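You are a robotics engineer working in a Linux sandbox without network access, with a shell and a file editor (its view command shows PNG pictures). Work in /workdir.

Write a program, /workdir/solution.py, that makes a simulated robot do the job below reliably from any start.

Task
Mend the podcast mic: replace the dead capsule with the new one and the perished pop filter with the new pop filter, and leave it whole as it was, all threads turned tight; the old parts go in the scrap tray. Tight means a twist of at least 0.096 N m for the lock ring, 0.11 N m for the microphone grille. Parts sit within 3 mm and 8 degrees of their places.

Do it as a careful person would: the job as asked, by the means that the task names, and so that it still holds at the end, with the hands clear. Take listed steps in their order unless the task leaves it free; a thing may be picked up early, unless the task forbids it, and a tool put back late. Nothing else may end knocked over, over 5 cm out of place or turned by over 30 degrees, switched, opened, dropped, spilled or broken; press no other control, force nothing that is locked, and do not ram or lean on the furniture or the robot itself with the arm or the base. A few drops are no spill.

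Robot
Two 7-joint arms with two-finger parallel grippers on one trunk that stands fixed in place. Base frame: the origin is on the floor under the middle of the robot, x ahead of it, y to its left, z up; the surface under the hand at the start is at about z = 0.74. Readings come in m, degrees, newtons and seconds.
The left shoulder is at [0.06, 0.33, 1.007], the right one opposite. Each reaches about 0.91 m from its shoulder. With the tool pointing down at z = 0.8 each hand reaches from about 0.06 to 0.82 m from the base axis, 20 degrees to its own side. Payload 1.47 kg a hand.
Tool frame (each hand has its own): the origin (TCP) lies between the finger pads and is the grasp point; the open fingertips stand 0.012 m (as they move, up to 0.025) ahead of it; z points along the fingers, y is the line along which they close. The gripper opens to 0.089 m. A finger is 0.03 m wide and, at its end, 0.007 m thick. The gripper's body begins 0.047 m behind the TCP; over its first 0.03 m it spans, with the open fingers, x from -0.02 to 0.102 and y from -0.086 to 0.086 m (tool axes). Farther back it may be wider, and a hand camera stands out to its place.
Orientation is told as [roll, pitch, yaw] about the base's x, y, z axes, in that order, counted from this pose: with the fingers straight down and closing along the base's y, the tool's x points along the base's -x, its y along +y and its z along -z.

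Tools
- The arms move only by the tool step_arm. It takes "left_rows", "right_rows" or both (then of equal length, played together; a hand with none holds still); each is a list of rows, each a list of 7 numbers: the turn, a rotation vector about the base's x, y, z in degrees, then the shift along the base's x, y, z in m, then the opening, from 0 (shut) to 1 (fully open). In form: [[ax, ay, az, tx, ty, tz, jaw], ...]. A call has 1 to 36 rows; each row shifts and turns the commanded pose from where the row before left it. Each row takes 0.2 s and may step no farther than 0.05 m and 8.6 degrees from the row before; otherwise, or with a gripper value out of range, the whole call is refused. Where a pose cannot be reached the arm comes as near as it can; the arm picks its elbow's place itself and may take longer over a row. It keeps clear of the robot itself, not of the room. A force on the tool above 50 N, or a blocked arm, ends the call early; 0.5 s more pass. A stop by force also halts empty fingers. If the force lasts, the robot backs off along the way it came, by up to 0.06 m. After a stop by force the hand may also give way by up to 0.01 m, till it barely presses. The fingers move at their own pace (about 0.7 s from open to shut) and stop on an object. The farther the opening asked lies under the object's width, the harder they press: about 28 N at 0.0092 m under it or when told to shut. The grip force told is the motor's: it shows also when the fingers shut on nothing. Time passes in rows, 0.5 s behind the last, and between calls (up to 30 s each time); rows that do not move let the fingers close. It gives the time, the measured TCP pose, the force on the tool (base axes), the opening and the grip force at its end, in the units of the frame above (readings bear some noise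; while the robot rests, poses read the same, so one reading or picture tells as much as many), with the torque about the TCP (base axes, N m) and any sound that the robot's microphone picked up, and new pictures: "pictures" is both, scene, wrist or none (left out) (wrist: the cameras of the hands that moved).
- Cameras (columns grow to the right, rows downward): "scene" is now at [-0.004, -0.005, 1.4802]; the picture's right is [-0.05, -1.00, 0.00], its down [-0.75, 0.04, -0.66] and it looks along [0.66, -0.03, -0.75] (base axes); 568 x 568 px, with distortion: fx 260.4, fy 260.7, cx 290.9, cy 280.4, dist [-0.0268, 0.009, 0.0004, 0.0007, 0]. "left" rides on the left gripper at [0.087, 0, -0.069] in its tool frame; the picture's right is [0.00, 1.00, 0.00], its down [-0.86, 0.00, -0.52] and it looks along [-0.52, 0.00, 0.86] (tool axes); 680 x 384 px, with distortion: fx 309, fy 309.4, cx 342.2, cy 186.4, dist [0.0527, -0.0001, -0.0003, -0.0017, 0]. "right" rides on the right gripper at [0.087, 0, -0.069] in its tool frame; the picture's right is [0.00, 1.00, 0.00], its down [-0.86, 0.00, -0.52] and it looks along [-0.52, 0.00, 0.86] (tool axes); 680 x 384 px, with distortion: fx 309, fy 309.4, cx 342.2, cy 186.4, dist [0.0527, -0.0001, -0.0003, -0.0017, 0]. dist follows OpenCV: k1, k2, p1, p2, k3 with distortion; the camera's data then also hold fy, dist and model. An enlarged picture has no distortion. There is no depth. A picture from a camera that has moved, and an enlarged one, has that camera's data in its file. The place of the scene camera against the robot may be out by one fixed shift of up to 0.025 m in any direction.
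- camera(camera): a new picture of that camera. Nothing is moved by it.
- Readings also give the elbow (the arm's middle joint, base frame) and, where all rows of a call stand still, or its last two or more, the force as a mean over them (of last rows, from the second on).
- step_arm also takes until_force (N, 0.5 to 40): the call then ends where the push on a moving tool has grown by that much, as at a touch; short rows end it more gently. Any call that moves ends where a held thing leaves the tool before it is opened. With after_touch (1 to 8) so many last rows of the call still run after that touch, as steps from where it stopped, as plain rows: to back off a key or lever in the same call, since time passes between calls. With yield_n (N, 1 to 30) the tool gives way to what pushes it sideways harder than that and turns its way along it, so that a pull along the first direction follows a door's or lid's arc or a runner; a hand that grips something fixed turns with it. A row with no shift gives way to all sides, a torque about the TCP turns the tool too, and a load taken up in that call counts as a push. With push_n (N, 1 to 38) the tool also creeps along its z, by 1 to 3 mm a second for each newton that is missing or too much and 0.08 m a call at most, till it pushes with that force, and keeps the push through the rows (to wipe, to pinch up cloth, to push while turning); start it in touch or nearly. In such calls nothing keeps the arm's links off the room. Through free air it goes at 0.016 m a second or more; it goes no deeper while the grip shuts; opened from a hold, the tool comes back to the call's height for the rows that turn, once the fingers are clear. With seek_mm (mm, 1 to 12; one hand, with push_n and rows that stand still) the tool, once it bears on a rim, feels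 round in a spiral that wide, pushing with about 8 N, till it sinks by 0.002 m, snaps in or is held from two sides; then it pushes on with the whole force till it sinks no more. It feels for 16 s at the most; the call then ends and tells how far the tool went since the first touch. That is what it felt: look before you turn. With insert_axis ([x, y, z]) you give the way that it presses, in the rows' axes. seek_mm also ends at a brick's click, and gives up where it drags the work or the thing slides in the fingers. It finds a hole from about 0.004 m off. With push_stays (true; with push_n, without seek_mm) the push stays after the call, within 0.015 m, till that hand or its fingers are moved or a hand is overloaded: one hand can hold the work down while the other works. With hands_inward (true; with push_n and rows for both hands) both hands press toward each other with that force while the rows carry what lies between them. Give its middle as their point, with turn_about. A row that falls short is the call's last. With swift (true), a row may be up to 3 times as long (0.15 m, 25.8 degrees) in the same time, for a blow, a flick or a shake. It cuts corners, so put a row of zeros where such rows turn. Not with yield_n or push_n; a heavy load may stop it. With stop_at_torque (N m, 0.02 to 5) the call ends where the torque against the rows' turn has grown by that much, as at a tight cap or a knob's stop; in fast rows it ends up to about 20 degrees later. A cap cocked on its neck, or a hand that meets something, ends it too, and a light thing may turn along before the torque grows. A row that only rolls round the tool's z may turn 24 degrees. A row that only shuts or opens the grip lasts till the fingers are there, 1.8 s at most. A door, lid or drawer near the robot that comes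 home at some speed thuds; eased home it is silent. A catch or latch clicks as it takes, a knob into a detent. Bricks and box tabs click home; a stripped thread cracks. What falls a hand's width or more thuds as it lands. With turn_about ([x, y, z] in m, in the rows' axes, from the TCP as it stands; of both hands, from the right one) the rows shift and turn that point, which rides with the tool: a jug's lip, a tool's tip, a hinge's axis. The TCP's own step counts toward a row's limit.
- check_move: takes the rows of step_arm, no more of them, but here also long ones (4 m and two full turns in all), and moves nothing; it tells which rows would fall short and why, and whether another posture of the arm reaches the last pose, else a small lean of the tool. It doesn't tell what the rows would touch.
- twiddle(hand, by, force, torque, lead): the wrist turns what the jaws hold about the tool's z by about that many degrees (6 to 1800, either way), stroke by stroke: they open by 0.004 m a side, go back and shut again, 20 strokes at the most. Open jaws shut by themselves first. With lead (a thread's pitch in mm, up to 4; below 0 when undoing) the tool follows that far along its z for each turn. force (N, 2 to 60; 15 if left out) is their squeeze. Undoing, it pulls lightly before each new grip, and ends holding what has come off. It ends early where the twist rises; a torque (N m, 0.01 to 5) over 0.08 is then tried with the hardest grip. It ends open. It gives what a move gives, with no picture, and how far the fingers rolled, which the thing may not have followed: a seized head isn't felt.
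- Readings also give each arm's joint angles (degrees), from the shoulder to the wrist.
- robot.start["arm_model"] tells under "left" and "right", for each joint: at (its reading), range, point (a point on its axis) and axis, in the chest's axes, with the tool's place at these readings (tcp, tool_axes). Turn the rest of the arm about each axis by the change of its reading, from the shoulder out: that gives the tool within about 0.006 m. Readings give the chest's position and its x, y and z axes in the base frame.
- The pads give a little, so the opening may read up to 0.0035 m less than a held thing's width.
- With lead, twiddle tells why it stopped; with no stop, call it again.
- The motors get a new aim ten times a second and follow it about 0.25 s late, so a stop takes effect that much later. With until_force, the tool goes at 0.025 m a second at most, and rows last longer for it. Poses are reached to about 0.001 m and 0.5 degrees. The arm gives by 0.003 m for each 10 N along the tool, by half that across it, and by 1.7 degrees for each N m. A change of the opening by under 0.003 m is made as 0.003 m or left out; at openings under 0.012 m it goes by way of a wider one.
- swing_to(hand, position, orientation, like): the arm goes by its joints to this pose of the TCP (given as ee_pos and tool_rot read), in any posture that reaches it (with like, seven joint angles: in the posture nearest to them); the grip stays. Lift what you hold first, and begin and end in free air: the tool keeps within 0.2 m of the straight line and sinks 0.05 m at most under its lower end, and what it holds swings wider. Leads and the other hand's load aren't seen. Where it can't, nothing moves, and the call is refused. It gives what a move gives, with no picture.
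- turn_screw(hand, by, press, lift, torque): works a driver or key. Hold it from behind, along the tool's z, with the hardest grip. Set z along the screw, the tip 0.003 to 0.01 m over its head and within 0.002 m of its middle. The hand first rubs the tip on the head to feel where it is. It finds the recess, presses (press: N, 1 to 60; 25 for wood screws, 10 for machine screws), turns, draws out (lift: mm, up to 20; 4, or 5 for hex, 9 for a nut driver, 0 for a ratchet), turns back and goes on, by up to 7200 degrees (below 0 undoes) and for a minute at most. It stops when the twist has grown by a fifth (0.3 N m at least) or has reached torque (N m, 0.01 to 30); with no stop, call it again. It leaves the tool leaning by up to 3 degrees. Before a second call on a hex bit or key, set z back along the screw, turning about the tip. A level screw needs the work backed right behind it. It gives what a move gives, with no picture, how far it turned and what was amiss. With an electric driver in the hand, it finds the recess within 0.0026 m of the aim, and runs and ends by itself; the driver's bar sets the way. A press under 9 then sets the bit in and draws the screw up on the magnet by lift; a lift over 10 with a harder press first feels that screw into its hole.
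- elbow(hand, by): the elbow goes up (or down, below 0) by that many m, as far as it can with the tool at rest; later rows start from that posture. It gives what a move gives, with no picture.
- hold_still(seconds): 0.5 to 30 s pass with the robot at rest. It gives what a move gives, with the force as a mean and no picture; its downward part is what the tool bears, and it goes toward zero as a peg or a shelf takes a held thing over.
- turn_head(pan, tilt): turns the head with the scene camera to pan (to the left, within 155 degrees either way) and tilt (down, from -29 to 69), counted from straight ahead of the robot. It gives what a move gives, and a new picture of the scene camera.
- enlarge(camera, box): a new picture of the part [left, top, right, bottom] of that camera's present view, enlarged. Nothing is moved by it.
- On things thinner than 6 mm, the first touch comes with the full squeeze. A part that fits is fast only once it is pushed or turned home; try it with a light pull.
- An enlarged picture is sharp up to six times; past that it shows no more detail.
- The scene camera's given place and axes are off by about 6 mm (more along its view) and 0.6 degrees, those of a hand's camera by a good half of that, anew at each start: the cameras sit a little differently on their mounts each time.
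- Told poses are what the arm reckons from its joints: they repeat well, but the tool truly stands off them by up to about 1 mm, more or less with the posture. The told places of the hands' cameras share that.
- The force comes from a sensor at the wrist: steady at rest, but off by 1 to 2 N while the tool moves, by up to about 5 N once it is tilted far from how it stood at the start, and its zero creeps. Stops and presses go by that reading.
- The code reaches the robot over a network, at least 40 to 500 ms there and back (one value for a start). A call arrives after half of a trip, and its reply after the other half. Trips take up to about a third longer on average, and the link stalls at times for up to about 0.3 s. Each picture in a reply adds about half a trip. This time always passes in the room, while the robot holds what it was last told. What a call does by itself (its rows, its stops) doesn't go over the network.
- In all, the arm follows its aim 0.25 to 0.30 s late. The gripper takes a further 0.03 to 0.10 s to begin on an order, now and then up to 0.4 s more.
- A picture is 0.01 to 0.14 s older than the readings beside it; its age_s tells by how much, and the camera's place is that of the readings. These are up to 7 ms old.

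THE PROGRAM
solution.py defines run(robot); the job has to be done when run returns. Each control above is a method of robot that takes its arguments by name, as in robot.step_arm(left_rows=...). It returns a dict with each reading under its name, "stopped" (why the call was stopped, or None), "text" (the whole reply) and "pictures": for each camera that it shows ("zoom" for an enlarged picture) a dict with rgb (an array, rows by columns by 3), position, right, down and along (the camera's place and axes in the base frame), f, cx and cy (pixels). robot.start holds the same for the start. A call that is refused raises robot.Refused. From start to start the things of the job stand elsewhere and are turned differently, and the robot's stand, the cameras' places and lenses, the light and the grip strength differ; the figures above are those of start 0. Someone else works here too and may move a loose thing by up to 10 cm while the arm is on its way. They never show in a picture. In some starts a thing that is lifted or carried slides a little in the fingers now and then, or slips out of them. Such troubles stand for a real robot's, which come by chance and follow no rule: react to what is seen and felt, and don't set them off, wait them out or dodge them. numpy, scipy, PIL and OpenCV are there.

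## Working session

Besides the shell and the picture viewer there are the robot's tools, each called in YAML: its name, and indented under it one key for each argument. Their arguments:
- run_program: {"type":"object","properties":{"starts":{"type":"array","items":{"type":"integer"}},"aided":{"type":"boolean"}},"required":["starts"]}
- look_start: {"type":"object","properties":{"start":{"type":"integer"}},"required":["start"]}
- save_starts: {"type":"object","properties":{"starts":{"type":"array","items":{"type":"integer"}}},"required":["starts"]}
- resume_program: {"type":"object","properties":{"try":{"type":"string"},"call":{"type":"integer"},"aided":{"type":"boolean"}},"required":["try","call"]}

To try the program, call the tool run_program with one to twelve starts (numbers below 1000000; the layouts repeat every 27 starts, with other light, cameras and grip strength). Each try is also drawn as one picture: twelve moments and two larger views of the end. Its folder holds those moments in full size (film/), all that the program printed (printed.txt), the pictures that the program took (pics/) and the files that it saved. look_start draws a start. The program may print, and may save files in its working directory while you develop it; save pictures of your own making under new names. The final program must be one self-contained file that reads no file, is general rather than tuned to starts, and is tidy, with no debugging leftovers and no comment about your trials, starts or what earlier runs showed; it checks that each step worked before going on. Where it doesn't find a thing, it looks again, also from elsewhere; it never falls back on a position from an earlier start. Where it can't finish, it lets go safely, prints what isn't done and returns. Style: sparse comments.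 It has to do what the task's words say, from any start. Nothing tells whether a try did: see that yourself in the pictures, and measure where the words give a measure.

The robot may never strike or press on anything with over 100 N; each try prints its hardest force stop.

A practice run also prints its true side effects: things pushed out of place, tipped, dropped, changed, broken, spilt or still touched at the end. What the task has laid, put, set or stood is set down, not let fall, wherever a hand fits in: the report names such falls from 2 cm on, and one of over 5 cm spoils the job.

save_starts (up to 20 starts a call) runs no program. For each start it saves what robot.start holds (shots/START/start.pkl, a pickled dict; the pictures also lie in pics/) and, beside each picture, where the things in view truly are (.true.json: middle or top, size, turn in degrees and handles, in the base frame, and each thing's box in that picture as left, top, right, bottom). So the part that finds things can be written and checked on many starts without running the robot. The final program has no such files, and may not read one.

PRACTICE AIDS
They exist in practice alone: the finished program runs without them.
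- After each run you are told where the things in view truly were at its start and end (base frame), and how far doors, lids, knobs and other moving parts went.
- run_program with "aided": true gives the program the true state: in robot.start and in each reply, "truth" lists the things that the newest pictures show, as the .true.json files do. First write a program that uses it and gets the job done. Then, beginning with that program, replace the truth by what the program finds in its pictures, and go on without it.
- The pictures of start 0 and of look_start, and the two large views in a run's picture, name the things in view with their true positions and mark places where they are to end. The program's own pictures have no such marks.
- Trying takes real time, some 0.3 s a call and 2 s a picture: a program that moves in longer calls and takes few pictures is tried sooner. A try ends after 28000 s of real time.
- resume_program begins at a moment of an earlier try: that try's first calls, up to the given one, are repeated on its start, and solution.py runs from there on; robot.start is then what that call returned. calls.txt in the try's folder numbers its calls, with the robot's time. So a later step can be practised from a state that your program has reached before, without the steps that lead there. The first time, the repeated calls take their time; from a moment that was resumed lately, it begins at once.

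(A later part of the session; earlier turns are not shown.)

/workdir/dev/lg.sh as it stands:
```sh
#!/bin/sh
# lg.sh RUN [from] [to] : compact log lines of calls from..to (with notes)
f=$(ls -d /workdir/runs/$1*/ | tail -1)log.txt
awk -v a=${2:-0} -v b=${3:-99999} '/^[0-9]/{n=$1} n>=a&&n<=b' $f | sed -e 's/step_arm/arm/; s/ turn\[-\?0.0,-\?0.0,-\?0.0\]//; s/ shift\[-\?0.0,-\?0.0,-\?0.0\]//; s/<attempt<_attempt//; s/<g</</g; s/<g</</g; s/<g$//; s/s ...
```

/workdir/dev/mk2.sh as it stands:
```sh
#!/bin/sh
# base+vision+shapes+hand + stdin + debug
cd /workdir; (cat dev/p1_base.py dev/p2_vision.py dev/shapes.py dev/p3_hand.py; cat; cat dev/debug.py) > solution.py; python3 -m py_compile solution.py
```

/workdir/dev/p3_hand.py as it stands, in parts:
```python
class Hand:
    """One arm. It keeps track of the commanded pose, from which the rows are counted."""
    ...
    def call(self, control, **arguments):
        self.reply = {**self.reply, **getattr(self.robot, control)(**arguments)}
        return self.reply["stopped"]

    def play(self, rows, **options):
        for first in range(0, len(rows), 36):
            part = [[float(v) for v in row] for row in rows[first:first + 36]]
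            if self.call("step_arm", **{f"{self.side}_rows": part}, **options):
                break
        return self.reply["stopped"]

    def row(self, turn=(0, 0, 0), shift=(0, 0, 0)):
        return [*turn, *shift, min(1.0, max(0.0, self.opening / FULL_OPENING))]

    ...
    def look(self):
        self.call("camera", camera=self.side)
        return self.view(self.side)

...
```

```bash
cd /workdir/dev; W=300 ./lg.sh 049_start12 262 276; echo; W=300 ./lg.sh 049_start8 180 196; cat ../runs/049_start12/calls.txt | sed -n 268,276p
```

```text
262 460.5 enlarge R box=[190,125,431,262] pic85 @zoom<seen_on_mic<put_on
# ONMIC damping ring 0.0014 err[-0.7, -1.3, 0.1] tilt0 q0.92 d[0.0, -0.1, -1.6] t0.0 | col[-0.43, -0.42, -0.79, 0.06] n35 True
# ==== STEP put_on lock ring t 460.5 call 263
263 463.7 arm R n8 turn[0.2,-0.2,29.9] shift[-69.0,212.3,-10.5] jaw0.0510 -> p[0.4114,0.1887,0.91] r[-0.1,0.3,51.1] F[0.3,0.1,0.2] M[-0.02,0.06,0.0] gap0.0513 g0.1 j[43,35,18,79,-11,68,-169] @move<go<fly<travel<pick<fetch
264 465.2 arm R n4 turn[0.2,-0.1,0.0] shift[-1.2,0.0,-73.2] jaw0.0510 -> p[0.4091,0.1887,0.8375] r[0.0,-0.3,51.1] F[0.3,0.0,0.3] M[-0.01,0.05,-0.01] gap0.0513 g0.1 j[44,38,16,86,-12,57,-168] @move<go<fly<travel<pick<fetch
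265 467.2 arm R n3 turn[-0.1,0.1,-0.0] shift[0.4,0.0,-19.2] jaw0.0510 until_force=6 -> p[0.4092,0.1887,0.8178] r[0.0,-0.2,51.1] F[0.2,0.3,0.4] M[-0.06,0.06,0.0] gap0.0513 g0.1 j[44,40,16,86,-12,55,-168] @move<go<fly<travel<pick<fetch
266 467.2 enlarge R box=[181,117,437,261] pic86 @zoom<sight<pick<fetch<put_on
# SIGHT lock ring True [0.41, 0.1887, 0.74] err[-1.0, -1.3, 0.6] tilt0 q0.87 d[0.1, 0.0, 0.0] t0.0
267 471.4 arm R n11 shift[0.3,0.0,-49.9] jaw0.0510 until_force=5 -> p[0.4096,0.1882,0.7673] r[0.0,0.0,51.1] F[0.0,0.1,0.2] M[-0.02,0.01,0.0] gap0.0513 g0.1 j[44,45,15,87,-14,50,-167] @move<lower<pick<fetch<put_on<attempt
268 471.4 enlarge R box=[162,182,436,337] pic87 @zoom<sight<pick<fetch<put_on
# SIGHT lock ring True [0.4097, 0.1886, 0.74] err[-1.3, -1.4, 0.6] tilt0 q0.85 d[-0.4, -0.1, 0.0] t0.0
269 474.2 arm R n1 jaw0.0280 -> p[0.4096,0.1884,0.768] r[0.0,-0.1,51.1] F[0.1,0.0,0.2] M[0.0,0.04,0.0] gap0.0348 g26.5 j[44,45,15,87,-14,50,-167] @jaws<close_on<pick<fetch<put_on<attempt
270 475.6 arm R n3 shift[0.0,0.0,20.0] jaw0.0280 -> p[0.4093,0.1888,0.7883] r[0.0,-0.1,51.1] F[0.4,0.3,0.0] M[-0.05,0.07,0.0] gap0.0348 g26.2 j[44,43,16,87,-14,52,-167] @move<go<pick<fetch<put_on<attempt
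271 477.7 arm R n5 shift[0.0,0.0,125.6] jaw0.0280 -> p[0.4096,0.1889,0.9134] r[0.0,0.0,51.1] F[0.1,0.2,0.1] M[-0.03,0.03,0.0] gap0.0279 g0.0 j[44,34,17,80,-10,67,-169] STOP row 5 (right hand): the held thing left the tool; the commanded pose is now the measured one EXTRA {'heard': 'thud','stopped in
# !! go_over_mic raised the lock ring slipped out of the fingers
272 478.9 arm R n1 jaw0.0399 -> p[0.4095,0.1885,0.9133] r[0.0,-0.1,51.1] F[0.1,0.2,0.2] M[-0.04,0.03,0.0] gap0.04 g0.1 j[43,34,17,80,-10,67,-169] EXTRA {'heard': 'thud'} @jaws<recover<_attempt2
273 479.9 arm R n1 shift[0.0,0.0,-2.7] jaw0.0399 -> p[0.4096,0.1887,0.91] r[0.0,-0.1,51.1] F[0.1,0.1,-0.1] M[-0.03,0.04,0.0] gap0.04 g0.0 j[43,34,17,80,-10,67,-169] @move<recover<_attempt2
274 484.4 arm R n18 turn[0.0,0.0,-66.1] shift[-9.6,-568.9,119.3] jaw0.0399 -> p[0.3997,-0.3801,1.0297] r[0.2,0.1,-15.0] F[0.1,0.3,0.1] M[-0.05,0.04,-0.01] gap0.04 g0.0 j[7,-27,-13,132,-6,75,-168] @move<go<fly<rest<travel<find
275 486.6 arm L n7 turn[0.0,0.0,-22.0] shift[9.6,-191.2,-30.1] jaw0.0480 -> p[0.4099,0.1878,1.0003] r[0.1,0.3,-6.8] F[-0.1,0.1,0.2] M[0.0,-0.02,0.0] gap0.0484 g0.0 j[30,-19,-6,130,-2,69,-163] @move<go<fly<travel<find<fetch
276 486.6 camera L pic88 @look<spot<find<fetch<put_on<attempt

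180 320.5 arm R n17 turn[-0.1,-0.1,-32.4] shift[-107.2,-458.2,142.9] jaw0.0396 -> p[0.3994,-0.3805,1.03] r[0.0,-0.1,-15.1] F[0.9,0.1,-0.3] M[0.0,0.14,0.02] gap0.04 g0.1 j[17,-29,-21,132,-10,76,-164] @move<go<fly<rest<travel<pick
181 324.1 arm L n12 turn[0.0,-0.0,-19.3] shift[108.1,-301.7,-142.7] jaw0.0436 -> p[0.5077,0.078,0.8876] r[0.0,0.3,-4.4] F[0.2,0.0,0.0] M[-0.01,0.02,0.01] gap0.0432 g0.1 j[40,14,-11,114,3,53,-158] @move<go<fly<travel<pick<fetch
182 325.6 arm L n4 shift[0.1,0.1,-52.3] jaw0.0436 -> p[0.5072,0.0783,0.8343] r[0.0,0.1,-4.5] F[-0.3,-0.3,0.1] M[0.04,-0.04,0.01] gap0.0432 g0.2 j[39,18,-10,117,4,45,-158] @move<go<fly<travel<pick<fetch
183 325.6 enlarge L box=[212,117,465,260] pic61 @zoom<sight<pick<fetch<scrap
# SIGHT dead capsule True [0.5075, 0.0783, 0.74] err[-1.5, 0.3, -0.1] tilt0 q0.89 d[-0.5, -0.0, 0.0] t0.0
184 329.7 arm L n11 shift[-0.4,0.0,-49.9] jaw0.0436 until_force=5 -> p[0.5078,0.0787,0.7852] r[0.0,0.1,-4.4] F[-0.2,-0.2,0.0] M[0.02,-0.02,0.01] gap0.0432 g0.2 j[39,24,-10,118,7,38,-160] @move<lower<pick<fetch<scrap<attempt
185 329.7 enlarge L box=[202,173,471,325] pic62 @zoom<sight<pick<fetch<scrap
# SIGHT dead capsule True [0.5085, 0.0783, 0.74] err[-0.5, 0.3, -0.1] tilt0 q0.85 d[1.0, -0.0, 0.0] t0.0
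186 332.5 arm L n1 jaw0.0140 -> p[0.5076,0.0786,0.7853] r[0.0,0.1,-4.5] F[-0.3,-0.2,0.0] M[0.02,-0.03,0.01] gap0.0209 g15.6 j[40,24,-10,118,7,38,-160] @jaws<close_on<pick<fetch<scrap<attempt
187 334.0 arm L n3 shift[0.0,0.0,20.0] jaw0.0140 -> p[0.5071,0.0787,0.8049] r[0.0,0.1,-4.5] F[-0.2,-0.3,-0.1] M[0.04,-0.02,0.0] gap0.0139 g0.1 j[40,22,-11,118,6,41,-159] STOP row 3 (left hand): the held thing left the tool; the commanded pose is now the measured one EXTRA {'stopped in row 3 (left ha
188 335.2 arm L n1 jaw0.0259 -> p[0.5072,0.0786,0.805] r[0.0,0.1,-4.5] F[-0.2,-0.3,-0.2] M[0.03,-0.02,0.0] gap0.0261 g0.1 j[40,22,-11,118,6,41,-159] @jaws<recover<_attempt2
189 337.3 arm L n7 turn[-0.0,-0.1,-0.0] shift[0.0,0.0,82.4] jaw0.0259 -> p[0.5071,0.0789,0.8873] r[0.0,0.1,-4.5] F[-0.2,-0.3,-0.2] M[0.03,-0.02,-0.01] gap0.0261 g0.0 j[39,13,-10,114,3,53,-157] @move<recover<_attempt2
190 339.1 arm L n5 turn[0.0,0.0,-9.8] shift[0.0,0.0,112.7] jaw0.0259 -> p[0.5069,0.0789,0.9999] r[-0.1,0.2,-14.2] F[-0.3,-0.3,-0.1] M[0.04,-0.02,0.01] gap0.0261 g0.1 j[38,7,-9,103,1,70,-166] @move<go<fly<travel<find<fetch
191 339.1 camera L pic63 @look<spot<find<fetch<scrap<attempt
192 339.1 enlarge L box=[266,60,414,144] pic64 @zoom<sight<spot<find<fetch
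# SIGHT dead capsule True [0.5065, 0.0795, 0.74] err[-1.5, 1.5, -0.1] tilt0 q0.87 d[-0.5, 1.5, 0.0] t0.0 | col[0.13, 0.04, -1.05, 0.03] n106 True
193 343.4 arm L n5 turn[0.0,-0.2,10.0] shift[-0.4,0.6,-112.6] jaw0.0436 -> p[0.5064,0.079,0.888] r[0.3,-0.4,-4.1] F[-0.4,-0.3,-0.1] M[0.03,-0.05,0.0] gap0.0441 g0.1 j[37,13,-8,115,2,52,-156] @move<go<fly<travel<pick<fetch
194 345.0 arm L n4 turn[-0.1,0.2,0.0] shift[0.1,0.2,-52.6] jaw0.0436 -> p[0.507,0.0793,0.8345] r[-0.1,0.0,-4.2] F[-0.4,-0.1,-0.1] M[0.0,-0.04,0.01] gap0.0441 g0.2 j[39,18,-10,117,5,45,-158] @move<go<fly<travel<pick<fetch
195 345.0 enlarge L box=[212,114,466,257] pic65 @zoom<sight<pick<fetch<scrap
# SIGHT dead capsule True [0.5072, 0.0784, 0.74] err[-0.8, 0.4, -0.1] tilt0 q0.89 d[0.7, -1.1, 0.0] t0.0
196 349.3 arm L n11 shift[0.5,-1.0,-49.9] jaw0.0436 until_force=5 -> p[0.5071,0.0785,0.7847] r[-0.1,0.0,-4.1] F[-0.2,-0.2,0.1] M[0.03,-0.01,0.01] gap0.0441 g0.1 j[38,24,-9,118,6,38,-159] @move<lower<pick<fetch<scrap<attempt
268 471.7 s enlarge
269 474.2 s step_arm
270 475.6 s step_arm
271 477.7 s step_arm
272 478.9 s step_arm
273 479.9 s step_arm
274 484.4 s step_arm
275 486.6 s step_arm
276 486.9 s camera
```

View /workdir/runs/049_start12/film.png

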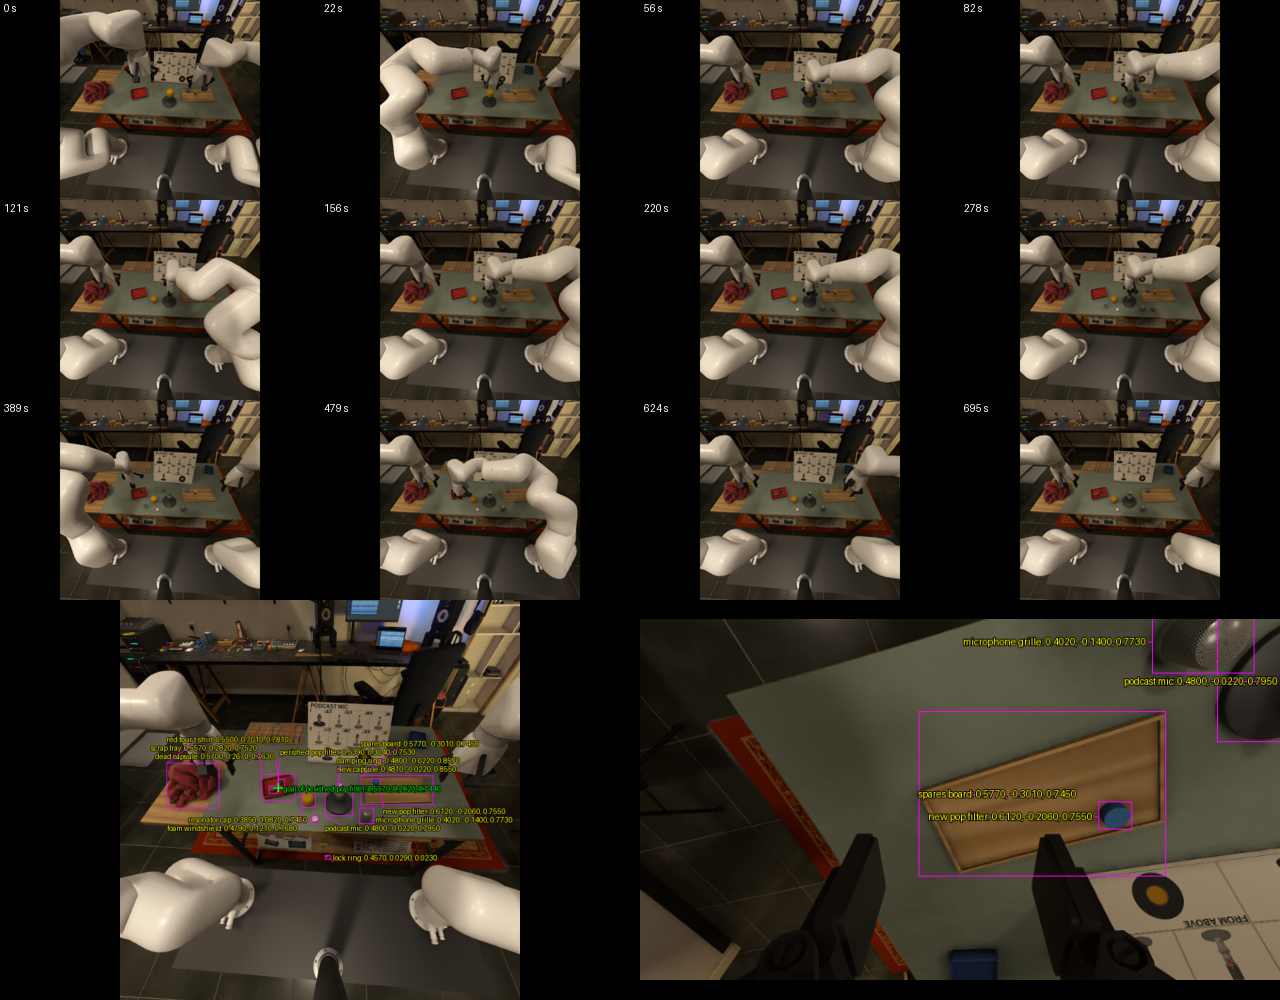

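```bash
cd /workdir/dev; ./mk2.sh <<'EOF'
def run(robot):
    h = Hand(robot, "right"); h.opening = 0.028
    def show(tag):
        t = h.reply.get("truth"); t = t["things"] if isinstance(t, dict) else t
        print(tag, h.reply["t"], h.position, h.gap, h.reply.get("heard"), [(x["centre"], x["tilt"]) for x in t if x["name"] == "lock ring"], h.reply["stopped"])
    for k in range(12):
        h.play([h.row(shift=(0, 0, 0.01))], pictures="wrist"); show(k)
        if h.gap < 0.03: break
    for k in range(3):
        h.call("hold_still", seconds=0.5); h.look(); show("after")
EOF
echo ok
```

```text
ok
```

resume_program:
  try: "049_start12"
  call: 270
  aided: true

```text
start 12: the program ran to its end; ended at 495 s after 19 calls; force stops 0; side effects: mc ring is still touched; picture: runs/050_start12/film.png
truly, at the start (base frame, m): podcast mic middle [0.48, -0.022, 0.795], turned -39.0 degrees; new capsule middle [0.582, -0.273, 0.765], turned -163.0 degrees; new pop filter middle [0.612, -0.206, 0.755], turned -3.0 degrees; foam windshield middle [0.48, -0.022, 0.875], turned -39.0 degrees; microphone grille middle [0.48, -0.022, 0.86], turned -39.0 degrees; scrap top [0.557, 0.282, 0.744], turned -71.0 degrees; spares board middle [0.577, -0.301, 0.745], turned -85.0 degrees; scrap tray middle [0.557, 0.282, 0.752], turned -71.0 degrees
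truly, at the end (base frame, m): podcast mic middle [0.48, -0.022, 0.795], turned -39.0 degrees; new capsule middle [0.481, -0.022, 0.855], turned -123.0 degrees; damping ring middle [0.48, -0.022, 0.857], turned -26.0 degrees; resonator cap middle [0.385, 0.082, 0.745], turned -32.0 degrees; new pop filter middle [0.612, -0.206, 0.755], turned -3.0 degrees; foam windshield middle [0.479, 0.121, 0.768], turned -36.0 degrees; lock ring middle [0.411, 0.19, 0.878], turned 88.0 degrees; microphone grille middle [0.402, -0.14, 0.773], turned 85.0 degrees; perished pop filter middle [0.539, 0.304, 0.753], turned 71.0 degrees; scrap top [0.557, 0.282, 0.744], turned -71.0 degrees; scrap tray middle [0.557, 0.282, 0.752], turned -71.0 degrees; red tour t-shirt middle [0.55, 0.701, 0.781], its own corners (two of the hem, then the upper outer ends) [[0.414, 0.745, 0.742], [0.55, 0.719, 0.741], [0.464, 0.624, 0.743], [0.48, 0.779, 0.741]], the middle of its top edge [0.689, 0.692, 0.749], 13% lying open
0 477.0 [0.4094 0.188  0.7981] 0.0348 None [([0.411, 0.19, 0.781], 0)] None
1 478.1 [0.4099 0.1888 0.8081] 0.0348 None [([0.411, 0.19, 0.79], 0)] None
2 479.2 [0.4101 0.1879 0.8179] 0.0348 None [([0.412, 0.19, 0.801], 0)] None
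3 480.5 [0.4097 0.1887 0.8284] 0.0348 None [([0.411, 0.19, 0.811], 0)] None
4 481.6 [0.4095 0.1883 0.8377] 0.0348 None [([0.411, 0.19, 0.82], 0)] None
5 482.8 [0.4093 0.1885 0.8476] 0.0348 None [([0.411, 0.19, 0.818], 0)] None
6 483.9 [0.4096 0.1883 0.8575] 0.0348 None [([0.411, 0.19, 0.828], 0)] None
7 485.0 [0.4093 0.1884 0.8676] 0.0348 None [([0.41, 0.19, 0.838], 0)] None
8 486.3 [0.4102 0.189  0.8783] 0.0348 None [([0.411, 0.191, 0.849], 0)] None
9 487.4 [0.4097 0.1882 0.8876] 0.0348 None [([0.411, 0.19, 0.858], 0)] None
10 488.6 [0.4097 0.1884 0.8975] 0.0348 None [([0.411, 0.19, 0.868], 0)] None
11 489.7 [0.4098 0.1887 0.9074] 0.0348 None [([0.411, 0.19, 0.878], 0)] None
after 491.1 [0.4098 0.1889 0.9077] 0.0348 None [([0.411, 0.19, 0.878], 0)] None
after 492.8 [0.4098 0.1889 0.9077] 0.0348 None [([0.411, 0.19, 0.878], 0)] None
after 494.5 [0.4098 0.1889 0.9077] 0.0348 None [([0.411, 0.19, 0.878], 0)] None
t 494 calls 20 cpu 1
```

```bash
cd /workdir/dev; ./mk2.sh <<'EOF'
def run(robot):
    h = Hand(robot, "right"); h.opening = 0.028
    def show(tag):
        t = h.reply.get("truth"); t = t["things"] if isinstance(t, dict) else t
        print(tag, h.reply["t"], h.position, h.gap, h.reply.get("heard"), [(x["centre"], x["tilt"]) for x in t if x["name"] == "lock ring"], h.reply["stopped"])
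    h.play([h.row(shift=(0, 0, 0.025))] * 5, pictures="wrist"); show(0)
    for k in range(3):
        h.call("hold_still", seconds=0.5); h.look(); show("after")
EOF
echo ok
```

```text
ok
```

resume_program:
  try: "049_start12"
  call: 270
  aided: true

```text
start 12: the program ran to its end; ended at 483 s after 8 calls; force stops 0; side effects: none; picture: runs/051_start12/film.png
truly, at the start (base frame, m): podcast mic middle [0.48, -0.022, 0.795], turned -39.0 degrees; new capsule middle [0.582, -0.273, 0.765], turned -163.0 degrees; new pop filter middle [0.612, -0.206, 0.755], turned -3.0 degrees; foam windshield middle [0.48, -0.022, 0.875], turned -39.0 degrees; microphone grille middle [0.48, -0.022, 0.86], turned -39.0 degrees; scrap top [0.557, 0.282, 0.744], turned -71.0 degrees; spares board middle [0.577, -0.301, 0.745], turned -85.0 degrees; scrap tray middle [0.557, 0.282, 0.752], turned -71.0 degrees
truly, at the end (base frame, m): podcast mic middle [0.48, -0.022, 0.795], turned -39.0 degrees; new capsule middle [0.481, -0.022, 0.855], turned -123.0 degrees; damping ring middle [0.48, -0.022, 0.857], turned -26.0 degrees; resonator cap middle [0.385, 0.082, 0.745], turned -32.0 degrees; new pop filter middle [0.612, -0.206, 0.755], turned -3.0 degrees; foam windshield middle [0.479, 0.121, 0.768], turned -36.0 degrees; lock ring middle [0.359, 0.218, 0.75], turned 90.0 degrees; microphone grille middle [0.402, -0.14, 0.773], turned 85.0 degrees; dead capsule middle [0.57, 0.267, 0.763], turned -29.0 degrees; perished pop filter middle [0.539, 0.304, 0.753], turned 71.0 degrees; scrap top [0.557, 0.282, 0.744], turned -71.0 degrees; scrap tray middle [0.557, 0.282, 0.752], turned -71.0 degrees; red tour t-shirt middle [0.55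, 0.701, 0.781], its own corners (two of the hem, then the upper outer ends) [[0.414, 0.745, 0.742], [0.55, 0.719, 0.741], [0.464, 0.624, 0.743], [0.48, 0.779, 0.741]], the middle of its top edge [0.689, 0.692, 0.749], 13% lying open
0 477.7 [0.4099 0.1883 0.9132] 0.0275 thud [([0.359, 0.218, 0.751], 2)] stopped in row 5 (right hand): the held thing left the tool; the commanded pose is now the measured one
after 479.1 [0.41   0.1884 0.9132] 0.0275 thud [([0.359, 0.218, 0.75], 0)] None
after 480.8 [0.41   0.1883 0.9132] 0.0275 thud [([0.359, 0.218, 0.75], 0)] None
after 482.5 [0.41   0.1884 0.9132] 0.0275 thud [([0.359, 0.218, 0.75], 0)] None
t 482 calls 9 cpu 0
```

```bash
cd /workdir/dev; ./mk2.sh <<'EOF'
def run(robot):
    h = Hand(robot, "right"); h.opening = 0.028
    def show(tag):
        t = h.reply.get("truth"); t = t["things"] if isinstance(t, dict) else t
        print(tag, h.reply["t"], h.position, h.gap, h.reply.get("heard"), [(x["centre"], x["tilt"]) for x in t if x["name"] == "lock ring"], h.reply["stopped"])
    h.play([h.row(shift=(0, 0, 0.008))] * 16, pictures="wrist"); show(0)
    for k in range(1):
        h.call("hold_still", seconds=0.5); h.look(); show("after")
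EOF
echo ok
```

```text
ok
```

resume_program:
  try: "049_start12"
  call: 270
  aided: true

```text
start 12: the program ran to its end; ended at 480 s after 4 calls; force stops 0; side effects: mc ring on the floor; picture: runs/052_start12/film.png
truly, at the start (base frame, m): podcast mic middle [0.48, -0.022, 0.795], turned -39.0 degrees; new capsule middle [0.582, -0.273, 0.765], turned -163.0 degrees; new pop filter middle [0.612, -0.206, 0.755], turned -3.0 degrees; foam windshield middle [0.48, -0.022, 0.875], turned -39.0 degrees; microphone grille middle [0.48, -0.022, 0.86], turned -39.0 degrees; scrap top [0.557, 0.282, 0.744], turned -71.0 degrees; spares board middle [0.577, -0.301, 0.745], turned -85.0 degrees; scrap tray middle [0.557, 0.282, 0.752], turned -71.0 degrees
truly, at the end (base frame, m): podcast mic middle [0.48, -0.022, 0.795], turned -39.0 degrees; new capsule middle [0.481, -0.022, 0.855], turned -123.0 degrees; damping ring middle [0.48, -0.022, 0.857], turned -26.0 degrees; resonator cap middle [0.385, 0.082, 0.745], turned -32.0 degrees; new pop filter middle [0.612, -0.206, 0.755], turned -3.0 degrees; foam windshield middle [0.479, 0.121, 0.768], turned -36.0 degrees; lock ring middle [0.249, 0.264, 0.018], turned 54.0 degrees; microphone grille middle [0.402, -0.14, 0.773], turned 85.0 degrees; dead capsule middle [0.57, 0.267, 0.763], turned -29.0 degrees; perished pop filter middle [0.539, 0.304, 0.753], turned 71.0 degrees; scrap top [0.557, 0.282, 0.744], turned -71.0 degrees; scrap tray middle [0.557, 0.282, 0.752], turned -71.0 degrees; red tour t-shirt middle [0.55, 0.701, 0.781], its own corners (two of the hem, then the upper outer ends) [[0.414, 0.745, 0.742], [0.55, 0.719, 0.741], [0.464, 0.624, 0.743],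 [0.48, 0.779, 0.741]], the middle of its top edge [0.689, 0.692, 0.749], 13% lying open
0 478.6 [0.4093 0.1885 0.867 ] 0.0279 None [([0.268, 0.261, 0.558], 168)] stopped in row 10 (right hand): the held thing left the tool; the commanded pose is now the measured one
after 480.0 [0.4094 0.1884 0.8667] 0.0279 thud, thud [([0.249, 0.264, 0.018], 90)] None
t 480 calls 5 cpu 0
```

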